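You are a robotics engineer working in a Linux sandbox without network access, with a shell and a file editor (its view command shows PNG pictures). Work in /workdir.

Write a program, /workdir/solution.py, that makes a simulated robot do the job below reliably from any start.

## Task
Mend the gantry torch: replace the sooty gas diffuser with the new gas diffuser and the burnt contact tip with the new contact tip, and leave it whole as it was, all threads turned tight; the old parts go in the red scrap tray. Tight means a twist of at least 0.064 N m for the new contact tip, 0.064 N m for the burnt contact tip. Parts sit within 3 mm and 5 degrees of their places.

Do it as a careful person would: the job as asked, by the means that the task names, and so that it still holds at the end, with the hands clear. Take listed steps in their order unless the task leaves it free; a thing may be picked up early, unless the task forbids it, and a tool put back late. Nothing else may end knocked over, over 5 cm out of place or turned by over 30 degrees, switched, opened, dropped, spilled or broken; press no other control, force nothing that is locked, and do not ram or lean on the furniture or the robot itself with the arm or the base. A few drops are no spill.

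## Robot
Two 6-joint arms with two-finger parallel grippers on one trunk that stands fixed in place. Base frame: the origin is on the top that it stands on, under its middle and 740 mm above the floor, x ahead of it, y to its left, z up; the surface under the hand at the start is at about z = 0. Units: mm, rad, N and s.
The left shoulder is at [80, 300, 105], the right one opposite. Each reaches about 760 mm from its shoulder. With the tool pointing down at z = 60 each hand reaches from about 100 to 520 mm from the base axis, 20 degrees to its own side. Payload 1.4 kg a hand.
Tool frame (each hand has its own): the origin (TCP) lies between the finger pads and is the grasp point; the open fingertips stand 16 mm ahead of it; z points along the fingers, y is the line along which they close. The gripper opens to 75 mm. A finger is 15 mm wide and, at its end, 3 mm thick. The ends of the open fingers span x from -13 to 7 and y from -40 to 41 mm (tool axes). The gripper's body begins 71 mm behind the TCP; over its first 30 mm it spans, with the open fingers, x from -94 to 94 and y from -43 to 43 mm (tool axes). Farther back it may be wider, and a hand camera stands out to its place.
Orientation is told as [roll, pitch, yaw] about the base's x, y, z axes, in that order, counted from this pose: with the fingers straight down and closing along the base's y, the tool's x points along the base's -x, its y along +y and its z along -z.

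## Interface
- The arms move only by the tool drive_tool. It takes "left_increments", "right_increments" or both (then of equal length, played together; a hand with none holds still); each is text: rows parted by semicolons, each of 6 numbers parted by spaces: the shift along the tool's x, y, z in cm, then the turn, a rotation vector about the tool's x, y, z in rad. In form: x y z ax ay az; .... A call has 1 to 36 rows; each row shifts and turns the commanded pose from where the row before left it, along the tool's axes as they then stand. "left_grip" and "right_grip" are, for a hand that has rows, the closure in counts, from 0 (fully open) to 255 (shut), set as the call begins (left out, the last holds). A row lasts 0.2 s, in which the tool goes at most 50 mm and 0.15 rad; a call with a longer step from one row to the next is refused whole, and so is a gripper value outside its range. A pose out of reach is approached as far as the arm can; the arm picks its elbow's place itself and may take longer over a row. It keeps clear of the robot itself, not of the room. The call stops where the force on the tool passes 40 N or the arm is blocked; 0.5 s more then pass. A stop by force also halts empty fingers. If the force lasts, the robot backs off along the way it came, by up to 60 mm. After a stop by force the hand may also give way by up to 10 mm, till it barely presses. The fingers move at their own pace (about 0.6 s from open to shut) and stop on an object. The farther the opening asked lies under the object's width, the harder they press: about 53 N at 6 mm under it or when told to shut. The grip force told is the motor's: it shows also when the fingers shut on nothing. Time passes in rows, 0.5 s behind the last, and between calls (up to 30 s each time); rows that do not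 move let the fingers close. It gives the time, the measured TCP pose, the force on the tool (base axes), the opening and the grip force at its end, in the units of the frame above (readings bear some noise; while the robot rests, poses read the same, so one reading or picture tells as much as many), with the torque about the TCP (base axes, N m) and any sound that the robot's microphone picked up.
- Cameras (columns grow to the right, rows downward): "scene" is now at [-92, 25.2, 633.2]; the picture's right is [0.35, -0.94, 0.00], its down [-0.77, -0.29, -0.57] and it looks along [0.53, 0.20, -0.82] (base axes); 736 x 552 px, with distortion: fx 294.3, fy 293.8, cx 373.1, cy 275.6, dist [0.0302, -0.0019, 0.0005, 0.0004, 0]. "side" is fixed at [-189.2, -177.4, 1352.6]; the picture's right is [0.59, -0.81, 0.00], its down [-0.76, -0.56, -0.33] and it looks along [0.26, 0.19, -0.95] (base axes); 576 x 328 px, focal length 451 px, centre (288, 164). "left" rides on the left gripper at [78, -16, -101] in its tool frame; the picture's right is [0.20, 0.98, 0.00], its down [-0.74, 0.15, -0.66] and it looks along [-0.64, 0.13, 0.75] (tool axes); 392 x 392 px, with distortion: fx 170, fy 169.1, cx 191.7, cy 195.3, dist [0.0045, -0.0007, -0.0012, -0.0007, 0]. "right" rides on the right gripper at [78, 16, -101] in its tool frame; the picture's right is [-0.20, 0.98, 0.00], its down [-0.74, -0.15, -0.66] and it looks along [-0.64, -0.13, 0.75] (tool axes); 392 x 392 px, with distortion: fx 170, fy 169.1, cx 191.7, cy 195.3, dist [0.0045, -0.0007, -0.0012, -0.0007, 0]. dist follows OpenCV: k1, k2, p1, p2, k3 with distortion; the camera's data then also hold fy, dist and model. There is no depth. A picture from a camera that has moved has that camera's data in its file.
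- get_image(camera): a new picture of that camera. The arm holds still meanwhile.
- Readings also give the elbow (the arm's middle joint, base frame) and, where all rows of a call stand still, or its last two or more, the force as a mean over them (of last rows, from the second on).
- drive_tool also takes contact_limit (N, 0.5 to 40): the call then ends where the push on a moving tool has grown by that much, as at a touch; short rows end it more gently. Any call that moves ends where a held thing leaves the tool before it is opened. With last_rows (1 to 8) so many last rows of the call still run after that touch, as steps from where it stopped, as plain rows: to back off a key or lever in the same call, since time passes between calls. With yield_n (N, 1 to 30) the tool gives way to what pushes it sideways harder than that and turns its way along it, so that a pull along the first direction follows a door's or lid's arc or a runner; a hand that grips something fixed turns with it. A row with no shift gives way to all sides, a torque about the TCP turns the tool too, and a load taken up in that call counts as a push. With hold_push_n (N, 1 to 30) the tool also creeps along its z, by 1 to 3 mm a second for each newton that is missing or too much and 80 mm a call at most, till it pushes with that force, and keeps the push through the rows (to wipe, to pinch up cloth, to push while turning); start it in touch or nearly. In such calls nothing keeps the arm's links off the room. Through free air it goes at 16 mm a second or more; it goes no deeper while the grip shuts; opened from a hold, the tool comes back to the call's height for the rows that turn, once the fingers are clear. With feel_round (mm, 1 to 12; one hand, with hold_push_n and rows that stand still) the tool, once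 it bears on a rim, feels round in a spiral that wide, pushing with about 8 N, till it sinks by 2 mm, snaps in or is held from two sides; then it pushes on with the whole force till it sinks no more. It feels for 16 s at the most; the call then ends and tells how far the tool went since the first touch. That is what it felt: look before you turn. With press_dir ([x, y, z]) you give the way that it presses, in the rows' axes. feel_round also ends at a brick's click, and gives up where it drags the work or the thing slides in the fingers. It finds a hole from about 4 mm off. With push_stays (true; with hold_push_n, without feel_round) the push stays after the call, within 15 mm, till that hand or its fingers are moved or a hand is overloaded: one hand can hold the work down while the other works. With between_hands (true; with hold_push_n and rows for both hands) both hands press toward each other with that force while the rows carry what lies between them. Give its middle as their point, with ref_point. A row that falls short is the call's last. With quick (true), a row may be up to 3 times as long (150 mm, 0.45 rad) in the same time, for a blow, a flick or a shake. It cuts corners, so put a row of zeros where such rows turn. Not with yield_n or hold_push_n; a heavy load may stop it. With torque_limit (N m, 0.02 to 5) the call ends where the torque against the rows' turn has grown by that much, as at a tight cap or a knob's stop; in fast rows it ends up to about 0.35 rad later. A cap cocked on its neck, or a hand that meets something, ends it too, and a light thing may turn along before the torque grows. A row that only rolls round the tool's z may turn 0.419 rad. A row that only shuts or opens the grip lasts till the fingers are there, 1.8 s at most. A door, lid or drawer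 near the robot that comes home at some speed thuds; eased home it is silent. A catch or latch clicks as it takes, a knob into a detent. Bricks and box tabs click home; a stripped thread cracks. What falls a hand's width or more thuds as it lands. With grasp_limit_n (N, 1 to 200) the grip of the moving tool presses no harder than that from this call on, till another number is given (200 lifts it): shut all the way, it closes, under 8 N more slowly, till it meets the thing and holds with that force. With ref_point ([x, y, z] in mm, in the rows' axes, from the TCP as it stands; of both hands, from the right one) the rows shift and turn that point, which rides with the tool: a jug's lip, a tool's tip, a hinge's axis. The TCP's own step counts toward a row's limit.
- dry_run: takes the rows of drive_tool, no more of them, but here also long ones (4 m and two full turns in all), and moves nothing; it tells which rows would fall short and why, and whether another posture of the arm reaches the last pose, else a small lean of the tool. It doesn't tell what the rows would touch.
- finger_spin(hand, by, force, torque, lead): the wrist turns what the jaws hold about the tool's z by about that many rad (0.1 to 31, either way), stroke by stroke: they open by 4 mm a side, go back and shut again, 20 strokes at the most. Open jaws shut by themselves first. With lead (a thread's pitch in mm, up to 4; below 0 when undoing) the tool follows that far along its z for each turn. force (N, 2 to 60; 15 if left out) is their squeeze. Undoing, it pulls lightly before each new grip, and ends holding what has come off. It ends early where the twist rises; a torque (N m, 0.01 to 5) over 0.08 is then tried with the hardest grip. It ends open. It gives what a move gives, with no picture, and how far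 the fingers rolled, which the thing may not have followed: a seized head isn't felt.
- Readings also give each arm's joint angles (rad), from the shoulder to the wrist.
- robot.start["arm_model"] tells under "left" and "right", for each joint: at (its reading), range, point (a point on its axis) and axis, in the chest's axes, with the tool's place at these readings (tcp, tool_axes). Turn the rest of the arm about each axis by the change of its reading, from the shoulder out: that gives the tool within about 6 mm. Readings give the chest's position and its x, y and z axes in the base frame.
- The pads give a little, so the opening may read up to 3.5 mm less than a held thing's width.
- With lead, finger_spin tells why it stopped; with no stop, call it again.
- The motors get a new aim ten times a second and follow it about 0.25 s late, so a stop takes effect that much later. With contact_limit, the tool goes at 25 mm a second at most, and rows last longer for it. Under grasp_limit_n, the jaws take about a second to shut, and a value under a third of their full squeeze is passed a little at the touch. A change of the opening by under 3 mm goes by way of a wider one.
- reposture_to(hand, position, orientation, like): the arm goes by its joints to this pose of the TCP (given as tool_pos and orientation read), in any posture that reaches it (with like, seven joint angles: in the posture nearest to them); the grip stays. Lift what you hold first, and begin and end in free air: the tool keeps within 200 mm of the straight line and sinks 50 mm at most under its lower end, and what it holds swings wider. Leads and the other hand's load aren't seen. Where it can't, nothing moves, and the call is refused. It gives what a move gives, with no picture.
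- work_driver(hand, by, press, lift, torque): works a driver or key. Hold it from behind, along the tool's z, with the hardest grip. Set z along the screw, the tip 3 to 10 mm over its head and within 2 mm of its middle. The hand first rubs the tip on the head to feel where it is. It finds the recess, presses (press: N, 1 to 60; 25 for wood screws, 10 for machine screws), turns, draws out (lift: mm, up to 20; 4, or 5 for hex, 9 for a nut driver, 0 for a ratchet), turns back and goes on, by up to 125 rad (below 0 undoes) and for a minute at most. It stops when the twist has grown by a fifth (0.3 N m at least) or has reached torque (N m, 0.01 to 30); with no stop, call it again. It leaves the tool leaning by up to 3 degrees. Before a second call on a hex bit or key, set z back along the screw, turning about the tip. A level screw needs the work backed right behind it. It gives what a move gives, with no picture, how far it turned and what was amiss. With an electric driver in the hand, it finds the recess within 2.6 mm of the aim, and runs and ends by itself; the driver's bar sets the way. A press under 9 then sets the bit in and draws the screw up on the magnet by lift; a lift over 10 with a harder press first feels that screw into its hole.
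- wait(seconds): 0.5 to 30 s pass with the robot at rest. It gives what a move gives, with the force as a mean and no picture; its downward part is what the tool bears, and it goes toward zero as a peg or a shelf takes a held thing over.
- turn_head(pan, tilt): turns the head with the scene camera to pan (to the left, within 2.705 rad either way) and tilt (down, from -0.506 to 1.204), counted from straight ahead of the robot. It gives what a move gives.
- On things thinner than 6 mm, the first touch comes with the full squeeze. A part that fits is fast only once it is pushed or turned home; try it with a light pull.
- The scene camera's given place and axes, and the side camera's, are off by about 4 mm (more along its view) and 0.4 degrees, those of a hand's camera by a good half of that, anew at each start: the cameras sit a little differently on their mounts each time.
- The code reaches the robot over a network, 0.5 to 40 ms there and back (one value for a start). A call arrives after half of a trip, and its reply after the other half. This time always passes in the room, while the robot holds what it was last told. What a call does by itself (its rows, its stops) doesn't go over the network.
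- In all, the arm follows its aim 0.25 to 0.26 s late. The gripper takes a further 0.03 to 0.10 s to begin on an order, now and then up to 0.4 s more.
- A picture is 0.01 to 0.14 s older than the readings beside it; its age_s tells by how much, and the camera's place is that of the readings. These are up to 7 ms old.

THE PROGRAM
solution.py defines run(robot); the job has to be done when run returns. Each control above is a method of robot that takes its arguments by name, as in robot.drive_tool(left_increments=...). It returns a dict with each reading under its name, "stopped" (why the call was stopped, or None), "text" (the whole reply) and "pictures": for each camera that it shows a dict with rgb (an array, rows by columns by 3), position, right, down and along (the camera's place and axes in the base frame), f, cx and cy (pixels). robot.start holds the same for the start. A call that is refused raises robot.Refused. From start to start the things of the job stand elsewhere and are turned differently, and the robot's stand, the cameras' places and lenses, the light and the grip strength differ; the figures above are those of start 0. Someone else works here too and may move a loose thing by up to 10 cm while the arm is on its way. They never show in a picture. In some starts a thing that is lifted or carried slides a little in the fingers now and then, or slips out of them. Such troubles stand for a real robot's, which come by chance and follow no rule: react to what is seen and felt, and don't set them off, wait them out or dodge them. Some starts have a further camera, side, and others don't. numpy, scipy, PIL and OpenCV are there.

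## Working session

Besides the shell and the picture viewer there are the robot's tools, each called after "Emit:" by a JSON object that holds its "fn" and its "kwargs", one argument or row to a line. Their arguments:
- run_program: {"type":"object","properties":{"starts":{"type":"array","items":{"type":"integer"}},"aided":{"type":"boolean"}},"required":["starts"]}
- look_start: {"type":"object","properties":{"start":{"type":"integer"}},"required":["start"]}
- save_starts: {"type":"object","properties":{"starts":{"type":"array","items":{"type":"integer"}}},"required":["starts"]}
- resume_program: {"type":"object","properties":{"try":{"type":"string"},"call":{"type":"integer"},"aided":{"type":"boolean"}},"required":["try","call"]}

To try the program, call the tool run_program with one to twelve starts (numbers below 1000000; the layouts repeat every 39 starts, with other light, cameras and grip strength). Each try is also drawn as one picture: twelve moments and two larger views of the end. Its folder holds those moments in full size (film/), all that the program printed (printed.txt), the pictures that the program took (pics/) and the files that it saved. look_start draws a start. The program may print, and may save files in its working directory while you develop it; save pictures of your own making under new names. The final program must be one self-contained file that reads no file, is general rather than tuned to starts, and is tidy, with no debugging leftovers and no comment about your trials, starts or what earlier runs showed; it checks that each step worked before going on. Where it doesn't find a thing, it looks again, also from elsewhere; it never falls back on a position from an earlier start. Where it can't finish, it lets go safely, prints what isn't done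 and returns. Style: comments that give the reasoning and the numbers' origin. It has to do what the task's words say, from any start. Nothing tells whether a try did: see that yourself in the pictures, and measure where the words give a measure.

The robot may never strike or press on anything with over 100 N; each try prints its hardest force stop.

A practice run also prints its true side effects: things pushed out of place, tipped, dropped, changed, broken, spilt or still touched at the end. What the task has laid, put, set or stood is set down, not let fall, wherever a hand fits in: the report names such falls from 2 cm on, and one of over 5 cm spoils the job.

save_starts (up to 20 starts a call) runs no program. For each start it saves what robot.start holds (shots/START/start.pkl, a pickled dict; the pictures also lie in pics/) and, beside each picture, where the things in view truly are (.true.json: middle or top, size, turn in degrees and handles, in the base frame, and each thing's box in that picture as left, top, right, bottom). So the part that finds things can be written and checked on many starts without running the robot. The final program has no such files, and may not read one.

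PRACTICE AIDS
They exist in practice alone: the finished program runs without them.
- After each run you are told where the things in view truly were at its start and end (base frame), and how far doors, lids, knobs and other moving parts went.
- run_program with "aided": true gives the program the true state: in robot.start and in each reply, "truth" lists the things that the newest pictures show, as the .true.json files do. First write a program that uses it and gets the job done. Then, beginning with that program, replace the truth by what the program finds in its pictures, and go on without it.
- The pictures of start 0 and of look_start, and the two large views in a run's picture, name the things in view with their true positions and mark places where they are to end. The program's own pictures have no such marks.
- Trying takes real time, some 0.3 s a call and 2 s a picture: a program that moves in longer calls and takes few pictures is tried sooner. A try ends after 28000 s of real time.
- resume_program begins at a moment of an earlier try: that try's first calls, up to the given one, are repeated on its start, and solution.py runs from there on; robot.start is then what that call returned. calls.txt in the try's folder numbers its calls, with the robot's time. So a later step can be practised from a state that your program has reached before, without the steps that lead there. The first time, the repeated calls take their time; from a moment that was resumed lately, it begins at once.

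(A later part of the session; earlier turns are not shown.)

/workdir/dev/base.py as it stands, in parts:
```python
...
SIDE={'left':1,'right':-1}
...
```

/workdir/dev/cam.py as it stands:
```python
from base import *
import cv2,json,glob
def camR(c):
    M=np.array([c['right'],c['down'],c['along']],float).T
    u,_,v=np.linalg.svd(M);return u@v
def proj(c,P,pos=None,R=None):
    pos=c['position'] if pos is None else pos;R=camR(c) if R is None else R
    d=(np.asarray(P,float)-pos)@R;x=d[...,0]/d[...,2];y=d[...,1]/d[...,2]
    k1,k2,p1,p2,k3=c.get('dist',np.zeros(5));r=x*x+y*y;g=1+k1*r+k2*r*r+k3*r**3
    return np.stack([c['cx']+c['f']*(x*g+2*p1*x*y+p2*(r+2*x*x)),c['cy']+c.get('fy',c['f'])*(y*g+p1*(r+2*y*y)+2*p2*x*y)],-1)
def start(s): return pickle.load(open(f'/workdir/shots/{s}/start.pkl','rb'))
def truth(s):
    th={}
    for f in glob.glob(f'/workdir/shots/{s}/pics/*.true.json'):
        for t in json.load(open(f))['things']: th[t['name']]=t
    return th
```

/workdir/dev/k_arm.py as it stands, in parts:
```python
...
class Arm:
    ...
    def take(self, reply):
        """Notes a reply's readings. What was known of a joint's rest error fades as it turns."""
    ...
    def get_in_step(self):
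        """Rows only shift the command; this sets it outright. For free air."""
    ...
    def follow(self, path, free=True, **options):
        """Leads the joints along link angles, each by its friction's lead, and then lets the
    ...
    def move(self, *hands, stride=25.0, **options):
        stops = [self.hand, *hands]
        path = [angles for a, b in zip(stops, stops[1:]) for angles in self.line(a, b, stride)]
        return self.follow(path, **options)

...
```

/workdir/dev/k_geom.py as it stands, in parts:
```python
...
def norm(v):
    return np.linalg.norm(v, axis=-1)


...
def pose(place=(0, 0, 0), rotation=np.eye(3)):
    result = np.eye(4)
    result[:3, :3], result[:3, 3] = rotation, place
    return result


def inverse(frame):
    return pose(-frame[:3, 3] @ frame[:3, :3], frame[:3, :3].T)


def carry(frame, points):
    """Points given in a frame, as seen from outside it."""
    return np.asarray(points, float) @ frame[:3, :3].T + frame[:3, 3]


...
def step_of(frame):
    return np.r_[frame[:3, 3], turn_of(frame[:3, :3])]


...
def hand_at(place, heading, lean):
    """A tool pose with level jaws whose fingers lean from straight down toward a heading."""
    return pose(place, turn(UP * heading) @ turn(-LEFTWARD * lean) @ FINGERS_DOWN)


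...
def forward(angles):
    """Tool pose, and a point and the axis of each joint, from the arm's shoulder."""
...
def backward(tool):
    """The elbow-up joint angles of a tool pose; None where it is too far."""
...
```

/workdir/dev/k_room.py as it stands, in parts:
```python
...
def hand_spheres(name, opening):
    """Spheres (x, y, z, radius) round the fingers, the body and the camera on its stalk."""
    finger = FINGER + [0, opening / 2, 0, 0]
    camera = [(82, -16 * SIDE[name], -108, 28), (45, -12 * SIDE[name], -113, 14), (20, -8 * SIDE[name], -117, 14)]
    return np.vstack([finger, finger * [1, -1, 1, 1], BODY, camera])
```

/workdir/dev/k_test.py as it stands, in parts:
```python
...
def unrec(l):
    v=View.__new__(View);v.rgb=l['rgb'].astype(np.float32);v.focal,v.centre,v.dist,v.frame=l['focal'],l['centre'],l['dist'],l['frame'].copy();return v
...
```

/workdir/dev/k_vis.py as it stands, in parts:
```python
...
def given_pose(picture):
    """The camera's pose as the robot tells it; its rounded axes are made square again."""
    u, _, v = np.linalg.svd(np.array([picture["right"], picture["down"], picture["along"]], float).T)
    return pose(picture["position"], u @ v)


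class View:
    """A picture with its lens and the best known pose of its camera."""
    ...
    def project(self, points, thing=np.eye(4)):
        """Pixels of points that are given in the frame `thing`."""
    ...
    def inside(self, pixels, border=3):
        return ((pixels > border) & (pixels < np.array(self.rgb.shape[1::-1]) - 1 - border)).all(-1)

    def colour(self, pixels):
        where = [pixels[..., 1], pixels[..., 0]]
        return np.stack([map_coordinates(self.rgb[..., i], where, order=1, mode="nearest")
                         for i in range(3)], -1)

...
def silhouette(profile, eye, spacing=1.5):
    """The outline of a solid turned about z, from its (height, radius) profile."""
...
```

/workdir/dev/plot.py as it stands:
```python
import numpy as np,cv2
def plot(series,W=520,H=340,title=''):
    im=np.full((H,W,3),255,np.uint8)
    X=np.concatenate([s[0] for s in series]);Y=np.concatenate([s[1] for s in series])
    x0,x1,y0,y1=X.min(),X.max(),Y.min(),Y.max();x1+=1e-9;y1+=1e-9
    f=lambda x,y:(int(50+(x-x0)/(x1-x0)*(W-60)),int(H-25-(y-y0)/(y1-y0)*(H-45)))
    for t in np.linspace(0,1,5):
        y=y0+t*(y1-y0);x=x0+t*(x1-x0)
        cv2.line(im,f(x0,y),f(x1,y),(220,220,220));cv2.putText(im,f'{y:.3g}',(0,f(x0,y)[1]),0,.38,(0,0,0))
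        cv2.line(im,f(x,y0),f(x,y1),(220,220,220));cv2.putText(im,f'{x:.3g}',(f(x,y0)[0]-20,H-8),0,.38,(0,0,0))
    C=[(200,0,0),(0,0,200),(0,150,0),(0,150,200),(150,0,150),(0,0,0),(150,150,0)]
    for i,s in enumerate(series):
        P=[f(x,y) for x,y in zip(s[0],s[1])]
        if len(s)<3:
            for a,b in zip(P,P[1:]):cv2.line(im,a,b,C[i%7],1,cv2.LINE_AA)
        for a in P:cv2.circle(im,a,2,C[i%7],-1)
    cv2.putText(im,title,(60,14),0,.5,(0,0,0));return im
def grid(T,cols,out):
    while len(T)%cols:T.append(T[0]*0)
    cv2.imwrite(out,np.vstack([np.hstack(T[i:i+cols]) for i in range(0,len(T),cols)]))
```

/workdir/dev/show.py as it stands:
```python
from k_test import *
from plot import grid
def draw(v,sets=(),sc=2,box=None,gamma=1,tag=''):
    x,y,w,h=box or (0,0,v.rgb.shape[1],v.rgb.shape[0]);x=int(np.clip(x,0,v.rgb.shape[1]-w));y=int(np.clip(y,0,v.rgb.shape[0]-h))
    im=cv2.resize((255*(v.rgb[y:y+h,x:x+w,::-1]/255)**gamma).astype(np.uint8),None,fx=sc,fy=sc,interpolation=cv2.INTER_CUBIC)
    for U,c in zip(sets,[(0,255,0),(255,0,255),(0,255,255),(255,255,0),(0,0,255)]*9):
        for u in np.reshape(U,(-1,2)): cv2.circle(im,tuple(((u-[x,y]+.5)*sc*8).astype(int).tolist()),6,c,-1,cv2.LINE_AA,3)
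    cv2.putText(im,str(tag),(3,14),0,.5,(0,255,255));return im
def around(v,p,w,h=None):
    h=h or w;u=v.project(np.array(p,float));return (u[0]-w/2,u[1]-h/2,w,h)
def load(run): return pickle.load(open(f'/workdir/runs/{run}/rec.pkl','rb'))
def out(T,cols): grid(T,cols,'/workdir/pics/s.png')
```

View /workdir/pics/s.png

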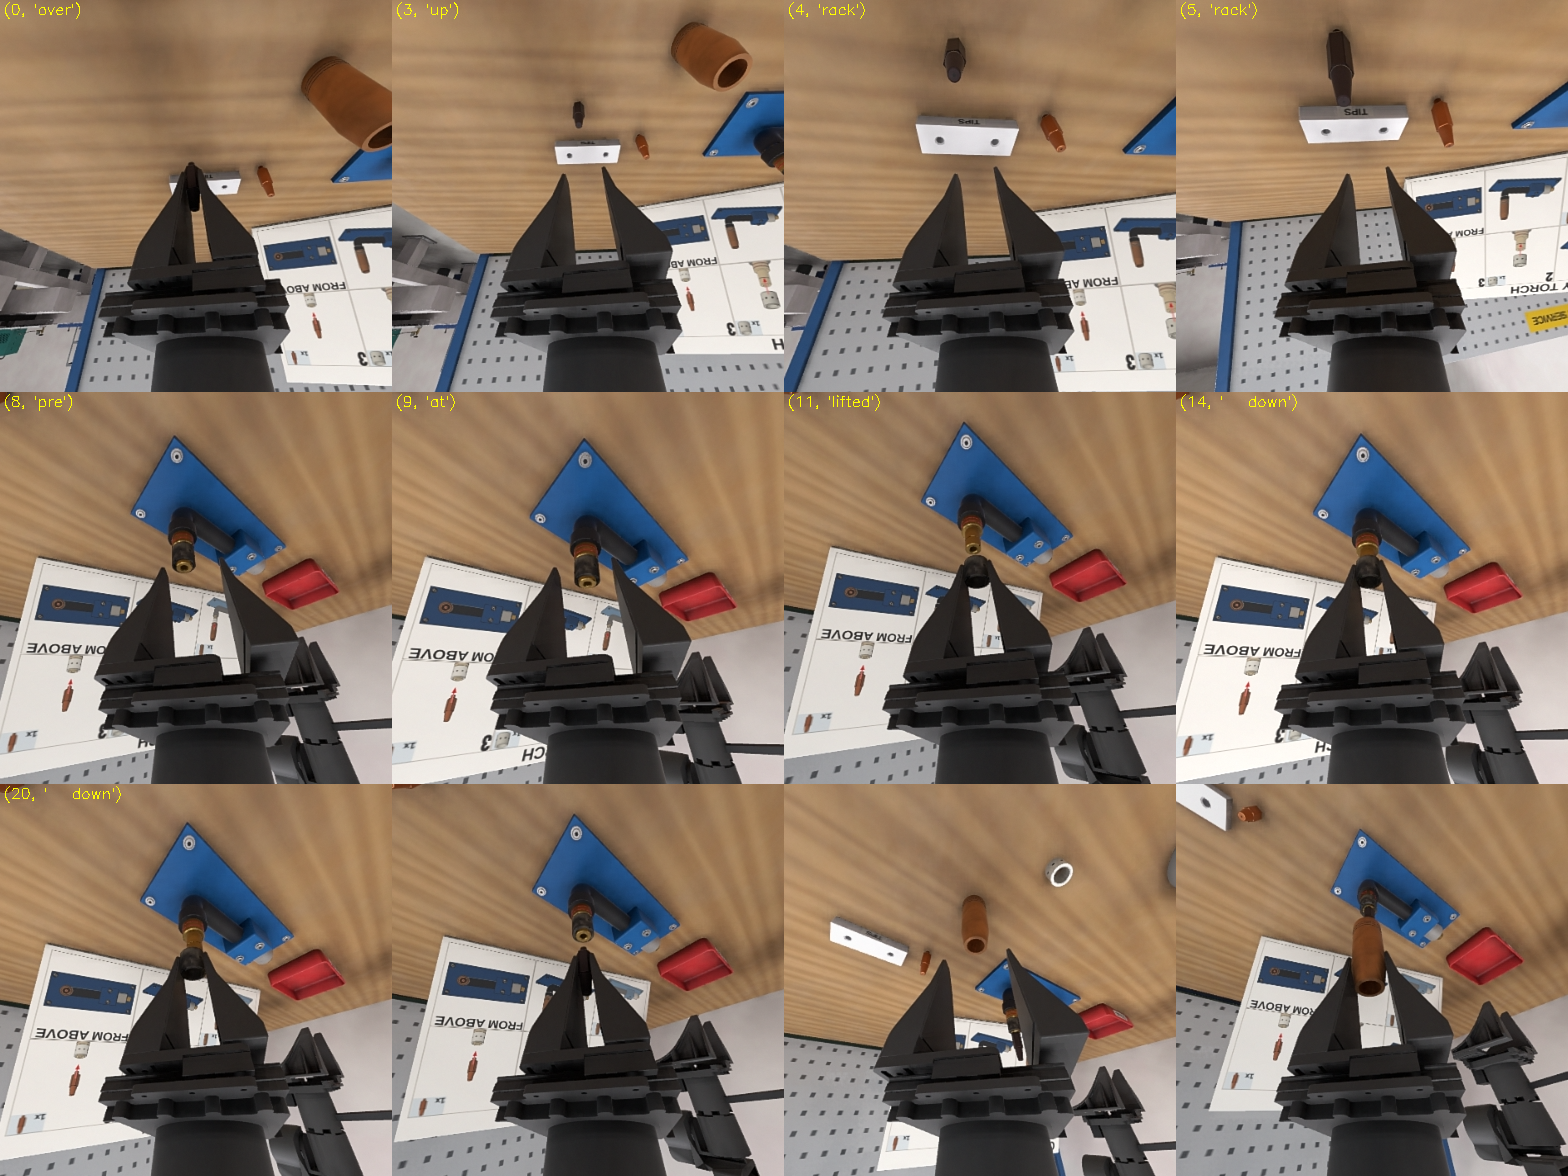

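```bash
cd /workdir; cat > solution.py <<'E'
import sys;sys.path.insert(0,'/workdir/dev')
from k_test import *
import re
def run(robot):
    A={}
    for n in SIDE:
        a=A[n]=Arm(robot,n,np.eye(4));a.take(a.reply)
        print(n,a.move(a.shoulder@hand_at((230,0,85),0,.3)));a.get_in_step()
        q=backward(hand_at((230,0,110),0,.3));q[0]=1.3*SIDE[n];print(q,a.follow(np.linspace(a.link,q,9)[1:]),a.link)
    robot.turn_head(pan=0,tilt=1.0);g=robot.get_image(camera='scene');pickle.dump(g,open('scene.pkl','wb'))
    a=A['right'];rng=np.random.default_rng(int(robot.start['right_tool_pos'][0]*10));D=[]
    lo=np.array([-2.5,-1.4,.15,-1.45,-1.45,-2]);hi=np.array([2.5,1.9,2.95,1.46,1.45,2])
    q0=backward(hand_at((300,0,80),0,.4))
    while len(D)<150:
        p=np.array([rng.uniform(-20,330),rng.uniform(-450,150),rng.choice([15,30,60,110,200])]);t=hand_at(p,rng.uniform(-3.1,3.1),rng.choice([-.9,-.5,.15,.28,.28,.5,.8,1.1]))
        q=backward(inverse(a.shoulder_in_base)@t)
        if q is None or (q<lo).any() or (q>hi).any(): continue
        if rng.random()<.8 and norm(p[:2]-[60,-300])>260 and norm(p[:2])>200: continue
        qs=np.vstack([np.linspace(a.command,q0,5),np.linspace(q0,q,33)[1:]]);ts=[forward(x)[0] for x in qs]
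        st=[step_of(inverse(x)@y)*[.1,.1,.1,1,1,1] for x,y in zip(ts,ts[1:])]
        try:D.append((qs[1:],robot.dry_run(right_increments='; '.join(' '.join(f'{v:.5f}' for v in s) for s in st))['text']))
        except robot.Refused as e:print(e)
    pickle.dump(D,open('dry.pkl','wb'))
E
```

```text
(no output)
```

Emit:
{"fn": "run_program", "kwargs": {
  "starts": [12,38,2]
}}

```text
start 12: the program ran to its end; ended at 19 s after 158 calls; force stops 0; side effects: none; picture: runs/017_start12/film.png
truly, at the start (base frame, mm): new gas diffuser middle [91.0, -148.0, 10.0], turned 175.0 degrees; new contact tip middle [176.0, -408.0, 23.0], turned 4.0 degrees; long copper nozzle middle [230.0, -140.0, 103.0], turned -90.0 degrees; scrap top [220.0, 160.0, 4.0], turned -90.0 degrees; leaflet middle [459.0, -160.0, 133.0], turned -85.0 degrees; red scrap tray middle [220.0, 160.0, 16.0], turned -90.0 degrees
truly, at the end (base frame, mm): new gas diffuser middle [91.0, -148.0, 10.0], turned 175.0 degrees; new contact tip middle [176.0, -408.0, 23.0], turned 4.0 degrees; long copper nozzle middle [230.0, -140.0, 103.0], turned -90.0 degrees; scrap top [220.0, 160.0, 4.0], turned -90.0 degrees; red scrap tray middle [220.0, 160.0, 16.0], turned -90.0 degrees
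left True
[ 1.3  -0.2   1.63  1.41 -0.    0.  ] False [ 1.18 -0.2   1.64  1.45  0.02 -0.02]
right True
[-1.3  -0.2   1.63  1.41 -0.    0.  ] True [-1.3  -0.19  1.64  1.41  0.    0.02]

start 38: the program ran to its end; ended at 26 s after 158 calls; force stops 0; side effects: none; picture: runs/017_start38/film.png
truly, at the start (base frame, mm): new gas diffuser middle [64.0, 69.0, 10.0], turned -158.0 degrees; new contact tip middle [108.0, 24.0, 23.0], turned 23.0 degrees; long copper nozzle middle [230.0, 60.0, 103.0], turned -90.0 degrees; burnt contact tip middle [230.0, 60.0, 117.0], turned -90.0 degrees; scrap top [220.0, 360.0, 4.0], turned -90.0 degrees; leaflet middle [438.0, 231.0, 133.0], turned -78.0 degrees; red scrap tray middle [220.0, 360.0, 16.0], turned -90.0 degrees
truly, at the end (base frame, mm): new gas diffuser middle [64.0, 69.0, 10.0], turned -158.0 degrees; new contact tip middle [108.0, 24.0, 23.0], turned 23.0 degrees; long copper nozzle middle [230.0, 60.0, 103.0], turned -90.0 degrees; scrap top [220.0, 360.0, 4.0], turned -90.0 degrees; red scrap tray middle [220.0, 360.0, 16.0], turned -90.0 degrees; leaflet middle [438.0, 231.0, 133.0], turned -78.0 degrees
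left True
[ 1.3  -0.2   1.63  1.41 -0.    0.  ] True [ 1.3  -0.2   1.64  1.42 -0.01  0.01]
right True
[-1.3  -0.2   1.63  1.41 -0.    0.  ] True [-1.31 -0.19  1.63  1.4  -0.02  0.01]

start 2: the program ran to its end; ended at 21 s after 158 calls; force stops 0; side effects: none; picture: runs/017_start2/film.png
truly, at the start (base frame, mm): new gas diffuser middle [110.0, -150.0, 10.0], turned 92.0 degrees; new contact tip middle [316.0, -35.0, 31.0], turned 5.0 degrees; long copper nozzle middle [280.0, -40.0, 103.0], turned -90.0 degrees; scrap top [270.0, 260.0, 4.0], turned -90.0 degrees; red scrap tray middle [270.0, 260.0, 16.0], turned -90.0 degrees; leaflet middle [491.0, 82.0, 133.0], turned -96.0 degrees
truly, at the end (base frame, mm): new gas diffuser middle [110.0, -150.0, 10.0], turned 92.0 degrees; new contact tip middle [316.0, -35.0, 31.0], turned 5.0 degrees; long copper nozzle middle [280.0, -40.0, 103.0], turned -90.0 degrees; scrap top [270.0, 260.0, 4.0], turned -90.0 degrees; red scrap tray middle [270.0, 260.0, 16.0], turned -90.0 degrees
left True
[ 1.3  -0.2   1.63  1.41 -0.    0.  ] True [ 1.3  -0.19  1.63  1.42  0.   -0.  ]
right True
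[-1.3  -0.2   1.63  1.41 -0.    0.  ] True [-1.3  -0.19  1.63  1.4  -0.02 -0.01]
```

```bash
cd /workdir; head -8 runs/017_start12/calls.txt | cut -c1-330; python3 - <<'E'
import pickle,cv2,numpy as np
T=[pickle.load(open(f'runs/017_start{s}/scene.pkl','rb'))['pictures']['scene']['rgb'][...,::-1] for s in (12,38,2)]
import glob
f=sorted(glob.glob('runs/017_start12/film/*'));print(f[:3],len(f))
T.append(cv2.resize(cv2.imread(f[-1]),(736,552)))
cv2.imwrite('pics/s.png',np.vstack([np.hstack(T[:2]),np.hstack(T[2:])]))
E
```

```text
1 2.7 s drive_tool
2 3.4 s reposture_to
3 7.5 s drive_tool
4 9.6 s drive_tool
5 10.3 s reposture_to
6 14.9 s drive_tool
7 16.2 s turn_head
8 16.2 s get_image
['runs/017_start12/film/00_0s.png', 'runs/017_start12/film/01_0s.png', 'runs/017_start12/film/02_7s.png'] 12
```

View /workdir/pics/s.png

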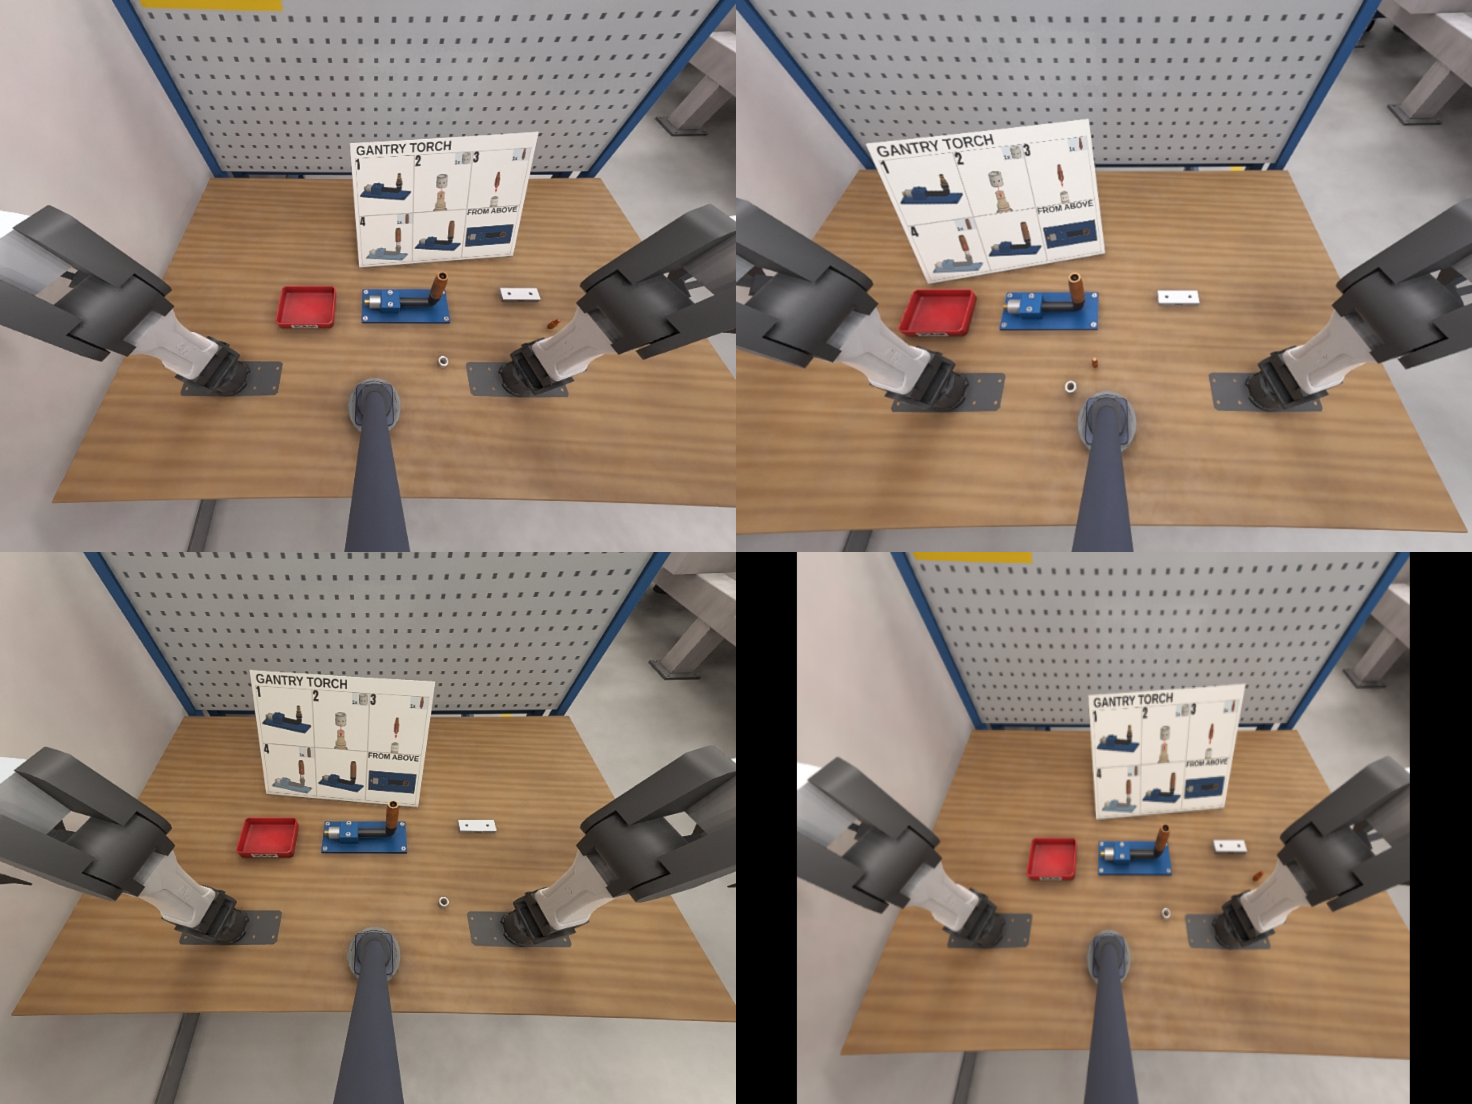

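```bash
cd /workdir; cat > solution.py <<'E'
import sys;sys.path.insert(0,'/workdir/dev')
from k_test import *
def run(robot):
    n='left';a=Arm(robot,n,np.eye(4));a.take(a.reply)
    print(n,a.move(a.shoulder@hand_at((230,0,85),0,.3)));a.get_in_step()
    q=backward(hand_at((230,0,110),0,.3));q[0]=1.3*SIDE[n];print(a.follow(np.linspace(a.link,q,9)[1:]));print(a.reply['text'][:700]);robot.get_image(camera='left');robot.get_image(camera='side')
E
cd dev; cat > t4.py <<'E'
from k_room import *
from cam import start
R=[]
for s in range(39):
    st=start(s);v=View(st['pictures']['scene'],given_pose(st['pictures']['scene']));r=[]
    for sg in 1,-1:
        e=[]
        for x in range(-200,600,25):
            ys=np.arange(0,1000,5)*sg;P=np.c_[ys*0+x,ys,ys*0];u=v.project(P);c=v.colour(u);wood=(c[:,0]>1.45*c[:,2])&(c[:,0]<1.6*c[:,1])&v.inside(u)&(c[:,0]>70)
            if wood.any():e.append(abs(ys[wood][-1]))
        r.append(int(np.percentile(e,70)))
    R.append((s,*r))
print(R)
E
python3 t4.py
```

```text
[(0, 745, 536), (1, 595, 715), (2, 645, 535), (3, 640, 577), (4, 540, 750), (5, 540, 745), (6, 550, 707), (7, 650, 562), (8, 686, 575), (9, 635, 547), (10, 645, 660), (11, 755, 383), (12, 545, 745), (13, 645, 645), (14, 625, 646), (15, 645, 541), (16, 540, 730), (17, 600, 700), (18, 580, 705), (19, 650, 640), (20, 540, 664), (21, 695, 551), (22, 735, 550), (23, 800, 485), (24, 635, 530), (25, 550, 681), (26, 626, 650), (27, 640, 613), (28, 550, 576), (29, 745, 540), (30, 540, 745), (31, 740, 545), (32, 655, 635), (33, 660, 645), (34, 655, 497), (35, 540, 740), (36, 640, 640), (37, 640, 586), (38, 745, 356)]
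```

Emit:
{"fn": "run_program", "kwargs": {
  "starts": [12]
}}

```text
start 12: the program ran to its end; ended at 8 s after 5 calls; force stops 0; side effects: none; picture: runs/018_start12/film.png
truly, at the start (base frame, mm): new gas diffuser middle [91.0, -148.0, 10.0], turned 175.0 degrees; new contact tip middle [176.0, -408.0, 23.0], turned 4.0 degrees; long copper nozzle middle [230.0, -140.0, 103.0], turned -90.0 degrees; scrap top [220.0, 160.0, 4.0], turned -90.0 degrees; leaflet middle [459.0, -160.0, 133.0], turned -85.0 degrees; red scrap tray middle [220.0, 160.0, 16.0], turned -90.0 degrees
truly, at the end (base frame, mm): new gas diffuser middle [91.0, -148.0, 10.0], turned 175.0 degrees; new contact tip middle [176.0, -408.0, 23.0], turned 4.0 degrees; long copper nozzle middle [230.0, -140.0, 103.0], turned -90.0 degrees; scrap top [220.0, 160.0, 4.0], turned -90.0 degrees; leaflet middle [459.0, -160.0, 133.0], turned -85.0 degrees; red scrap tray middle [220.0, 160.0, 16.0], turned -90.0 degrees
left True
False
time: 7.5
left_tool_pos: [137.6, 505.5, 212.8]
left_orientation: [0.028, -0.253, 1.164]
left_ft_force: [-1.0, 0.5, -1.0]
left_ft_torque: [-0.02, 0.06, -0.02]
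left_grip_width: 75.0
left_grip_force: 0.1
left_joint angles: [-1.187, -0.201, 0.0, 1.635, 1.454, 1.592, -0.023]
left_elbow: [50.3, 270.6, 363.9]
right_tool_pos: [306.8, -293.1, 124.5]
right_orientation: [0.02, 0.005, -0.009]
right_ft_force: [-0.2, 0.6, -0.2]
right_ft_torque: [0.02, 0.0, 0.0]
right_grip_width: 75.0
right_grip_force: 0.1
right_joint angles: [0.012, 0.075, 0.0, 1.751, 1.321, 1.552, 0.021]
right_elbow: [99.9, -301.6, 367.4]
left joints allow a turn about the tool's z of: [2.094, -2.269]
the left forearm leant on something,
```

```bash
cd /workdir/dev; cat > t5.py <<'E'
from k_room import *
import pickle,re,collections
np.set_printoptions(precision=2,suppress=True,linewidth=170)
D=sum([pickle.load(open(f'../runs/017_start{s}/dry.pkl','rb')) for s in(12,38,2)],[])
print(collections.Counter((re.search(r'row \d+: ([^;]*)',t) or [0,t[:50]])[1] for q,t in D))
H=hand_spheres('right',75);sh=pose((60,-300,105))
def seg(P,a,b):
    t=np.clip((P-a)@(b-a)/((b-a)@(b-a)),0,1);return norm(P-a-t[:,None]*(b-a))
def ds(q):
    tool,pts,ax=forward(q);P=carry(sh@tool,H[:,:3]);pts=carry(sh,pts);r=H[:,3]
    arm=np.array([pts[2]+(pts[3]-pts[2])*t for t in(0,.25,.5,.75,1)]+[pts[4]])
    post=(np.zeros(3),np.array([-100,0,500.]))
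    d=[seg(P,pts[0]-[0,0,100],pts[0]),seg(P,pts[1],pts[2]),seg(P,pts[2],pts[3]),seg(P,*post)]
    d=[x-r for x in d];d[2][-5:-3]=999;d[2][80:-3]=999
    return np.array([x.min() for x in d]+[seg(arm,*post).min()]),[int(x.argmin()) for x in d]
bad=[];good=[]
for qs,t in D:
    m=re.search(r'row (\d+): ',t)
    if m: i=int(m[1])-1;bad.append((*ds(qs[i]),qs[i],i));good.append(ds(qs[max(i-2,0)])[0])
    else: good.append(ds(qs[-1])[0])
good=np.array(good);lim=np.percentile(good,8,0);print(len(bad),len(good),np.percentile(good,[0,2,8,20],0))
lim=np.array([50,40,35,35,80])
ex=sorted(bad,key=lambda b:-(b[0]-lim).min())
print(np.percentile([(b[0]-lim).min() for b in bad],[0,25,50,75,90,100]))
for b in ex[:22]:print(b[0].round(),b[1],b[2],b[3],carry(sh,forward(b[2])[0][:3,3]).round())
E
python3 t5.py
```

```text
Counter({'every row is in reach': 273, "the arm would meet the robot's body": 177})
177 450 [[ 42.79  24.64  82.24   5.58  59.85]
 [ 55.64  31.82  88.82  26.99  99.26]
 [ 64.82  42.31 104.4   45.57 125.84]
 [ 75.22  54.94 113.01  71.32 162.09]]
[-54.68 -10.81  -3.66   6.8   19.23  39.07]
[ 89.  80. 136. 167. 234.] [103, 103, 105, 103] [ 1.18 -0.75  2.72  0.68 -0.62 -0.8 ] 33 [ 190. -171.   42.]
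[ 88.  77. 136. 189. 275.] [103, 102, 105, 103] [ 0.82 -0.76  2.76  0.64 -0.62 -0.79] 34 [ 228. -225.   36.]
[ 93.  74. 130.  88. 185.] [91, 90, 105, 103] [ 1.42 -0.39  2.52  0.99 -0.14 -1.48] 33 [  64. -137.   26.]
[ 88.  69. 128. 392. 220.] [91, 91, 105, 91] [-1.47 -0.52  2.44  1.1  -0.11 -0.87] 29 [  90. -441.   64.]
[ 87.  67. 132. 101. 189.] [45, 45, 105, 92] [ 1.46 -0.46  2.41  1.15  0.23  1.39] 29 [  82. -147.   62.]
[ 86.  67. 137. 395. 226.] [91, 91, 105, 91] [-1.18 -0.47  2.52  1.03 -0.47 -1.39] 33 [  85. -456.   40.]
[187. 125. 113.  62. 125.] [103, 103, 105, 94] [ 1.46  0.48  1.88  1.21 -0.26  0.51] 35 [150. -82.  15.]
[ 86.  66. 132.  84. 176.] [89, 89, 105, 103] [ 1.57 -0.42  2.43  1.17 -0.23 -1.73] 31 [  56. -144.   50.]
[114.  65. 116.  60. 127.] [103, 103, 105, 94] [ 1.44  0.32  2.14  1.22  0.07 -0.06] 26 [  65. -155.   20.]
[ 84.  64. 132. 394. 219.] [91, 91, 105, 91] [-1.29 -0.5   2.49  1.04 -0.24 -1.15] 32 [ 101. -445.   46.]
[ 81.  62. 129. 109. 193.] [45, 45, 105, 92] [ 1.48 -0.51  2.43  1.16  0.12  1.36] 29 [  96. -154.   64.]
[143. 123. 129.  56. 142.] [42, 42, 105, 88] [ 1.5  -0.14  2.35  0.95  0.13  1.75] 33 [ 96. -83.  25.]
[ 76.  61. 114. 116. 166.] [45, 45, 105, 102] [ 1.41 -0.09  2.48  1.09 -0.34  0.71] 34 [ 157. -212.   32.]
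[155. 136. 141.  56. 108.] [91, 91, 105, 102] [ 1.75 -0.16  2.4   0.83 -0.75 -1.41] 33 [102. -72.  36.]
[ 80.  60. 132. 390. 234.] [91, 91, 105, 90] [-1.45 -0.46  2.5   1.08 -0.24 -1.5 ] 31 [  81. -448.   37.]
[ 73.  60. 110. 367. 282.] [44, 44, 105, 42] [-0.46 -0.32  2.61  1.   -0.44  1.1 ] 33 [ 112. -445.   37.]
[161. 148. 131.  55. 183.] [103, 103, 105, 0] [ 1.25 -0.15  2.45  0.33  0.55  0.68] 31 [90. -7. 31.]
[325. 230. 129.  55. 101.] [91, 102, 105, 91] [ 1.63  0.5   1.53  1.05 -0.14 -1.22] 34 [17. 90. 36.]
[ 78.  59. 129.  95. 181.] [45, 45, 105, 88] [ 1.66 -0.52  2.46  1.14  0.11  1.43] 28 [  71. -151.   58.]
[122.  98. 106.  54. 100.] [45, 103, 105, 102] [ 1.53  0.41  2.3   1.07 -0.63  0.63] 34 [ 184. -167.   15.]
[ 68.  58. 109. 358. 247.] [90, 91, 105, 91] [-1.16 -0.39  2.65  0.96  0.42 -1.09] 31 [ 199. -359.   31.]
[199. 171. 126.  53. 140.] [103, 103, 105, 45] [ 1.44  0.21  1.97  0.83 -0.06 -0.37] 35 [93.  1. 30.]
```

```bash
cd /workdir/dev; cat > t3.py <<'E'
from show import *
T=[];L=load('015_start9');N=np.array([280,-40,0])
TIP=[(0,3),(7,3),(7,6),(28,6),(28,5),(45,2.6)]
for i in (4,5,6,7):
  for n in('burnt contact tip','new contact tip'):
    v=unrec(L[i]);t=L[i]['truth'].get(n)
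    if not t:continue
    c=np.array(t['centre'])-N;f=pose(c*[1,1,0]);o=silhouette(TIP,carry(inverse(f),v.eye),2.5)
    T.append(draw(v,[v.project(o[0],f)],sc=4,box=around(v,c,96),gamma=.6,tag=i))
out(T,4)
E
python3 t3.py
```

```text
(no output)
```

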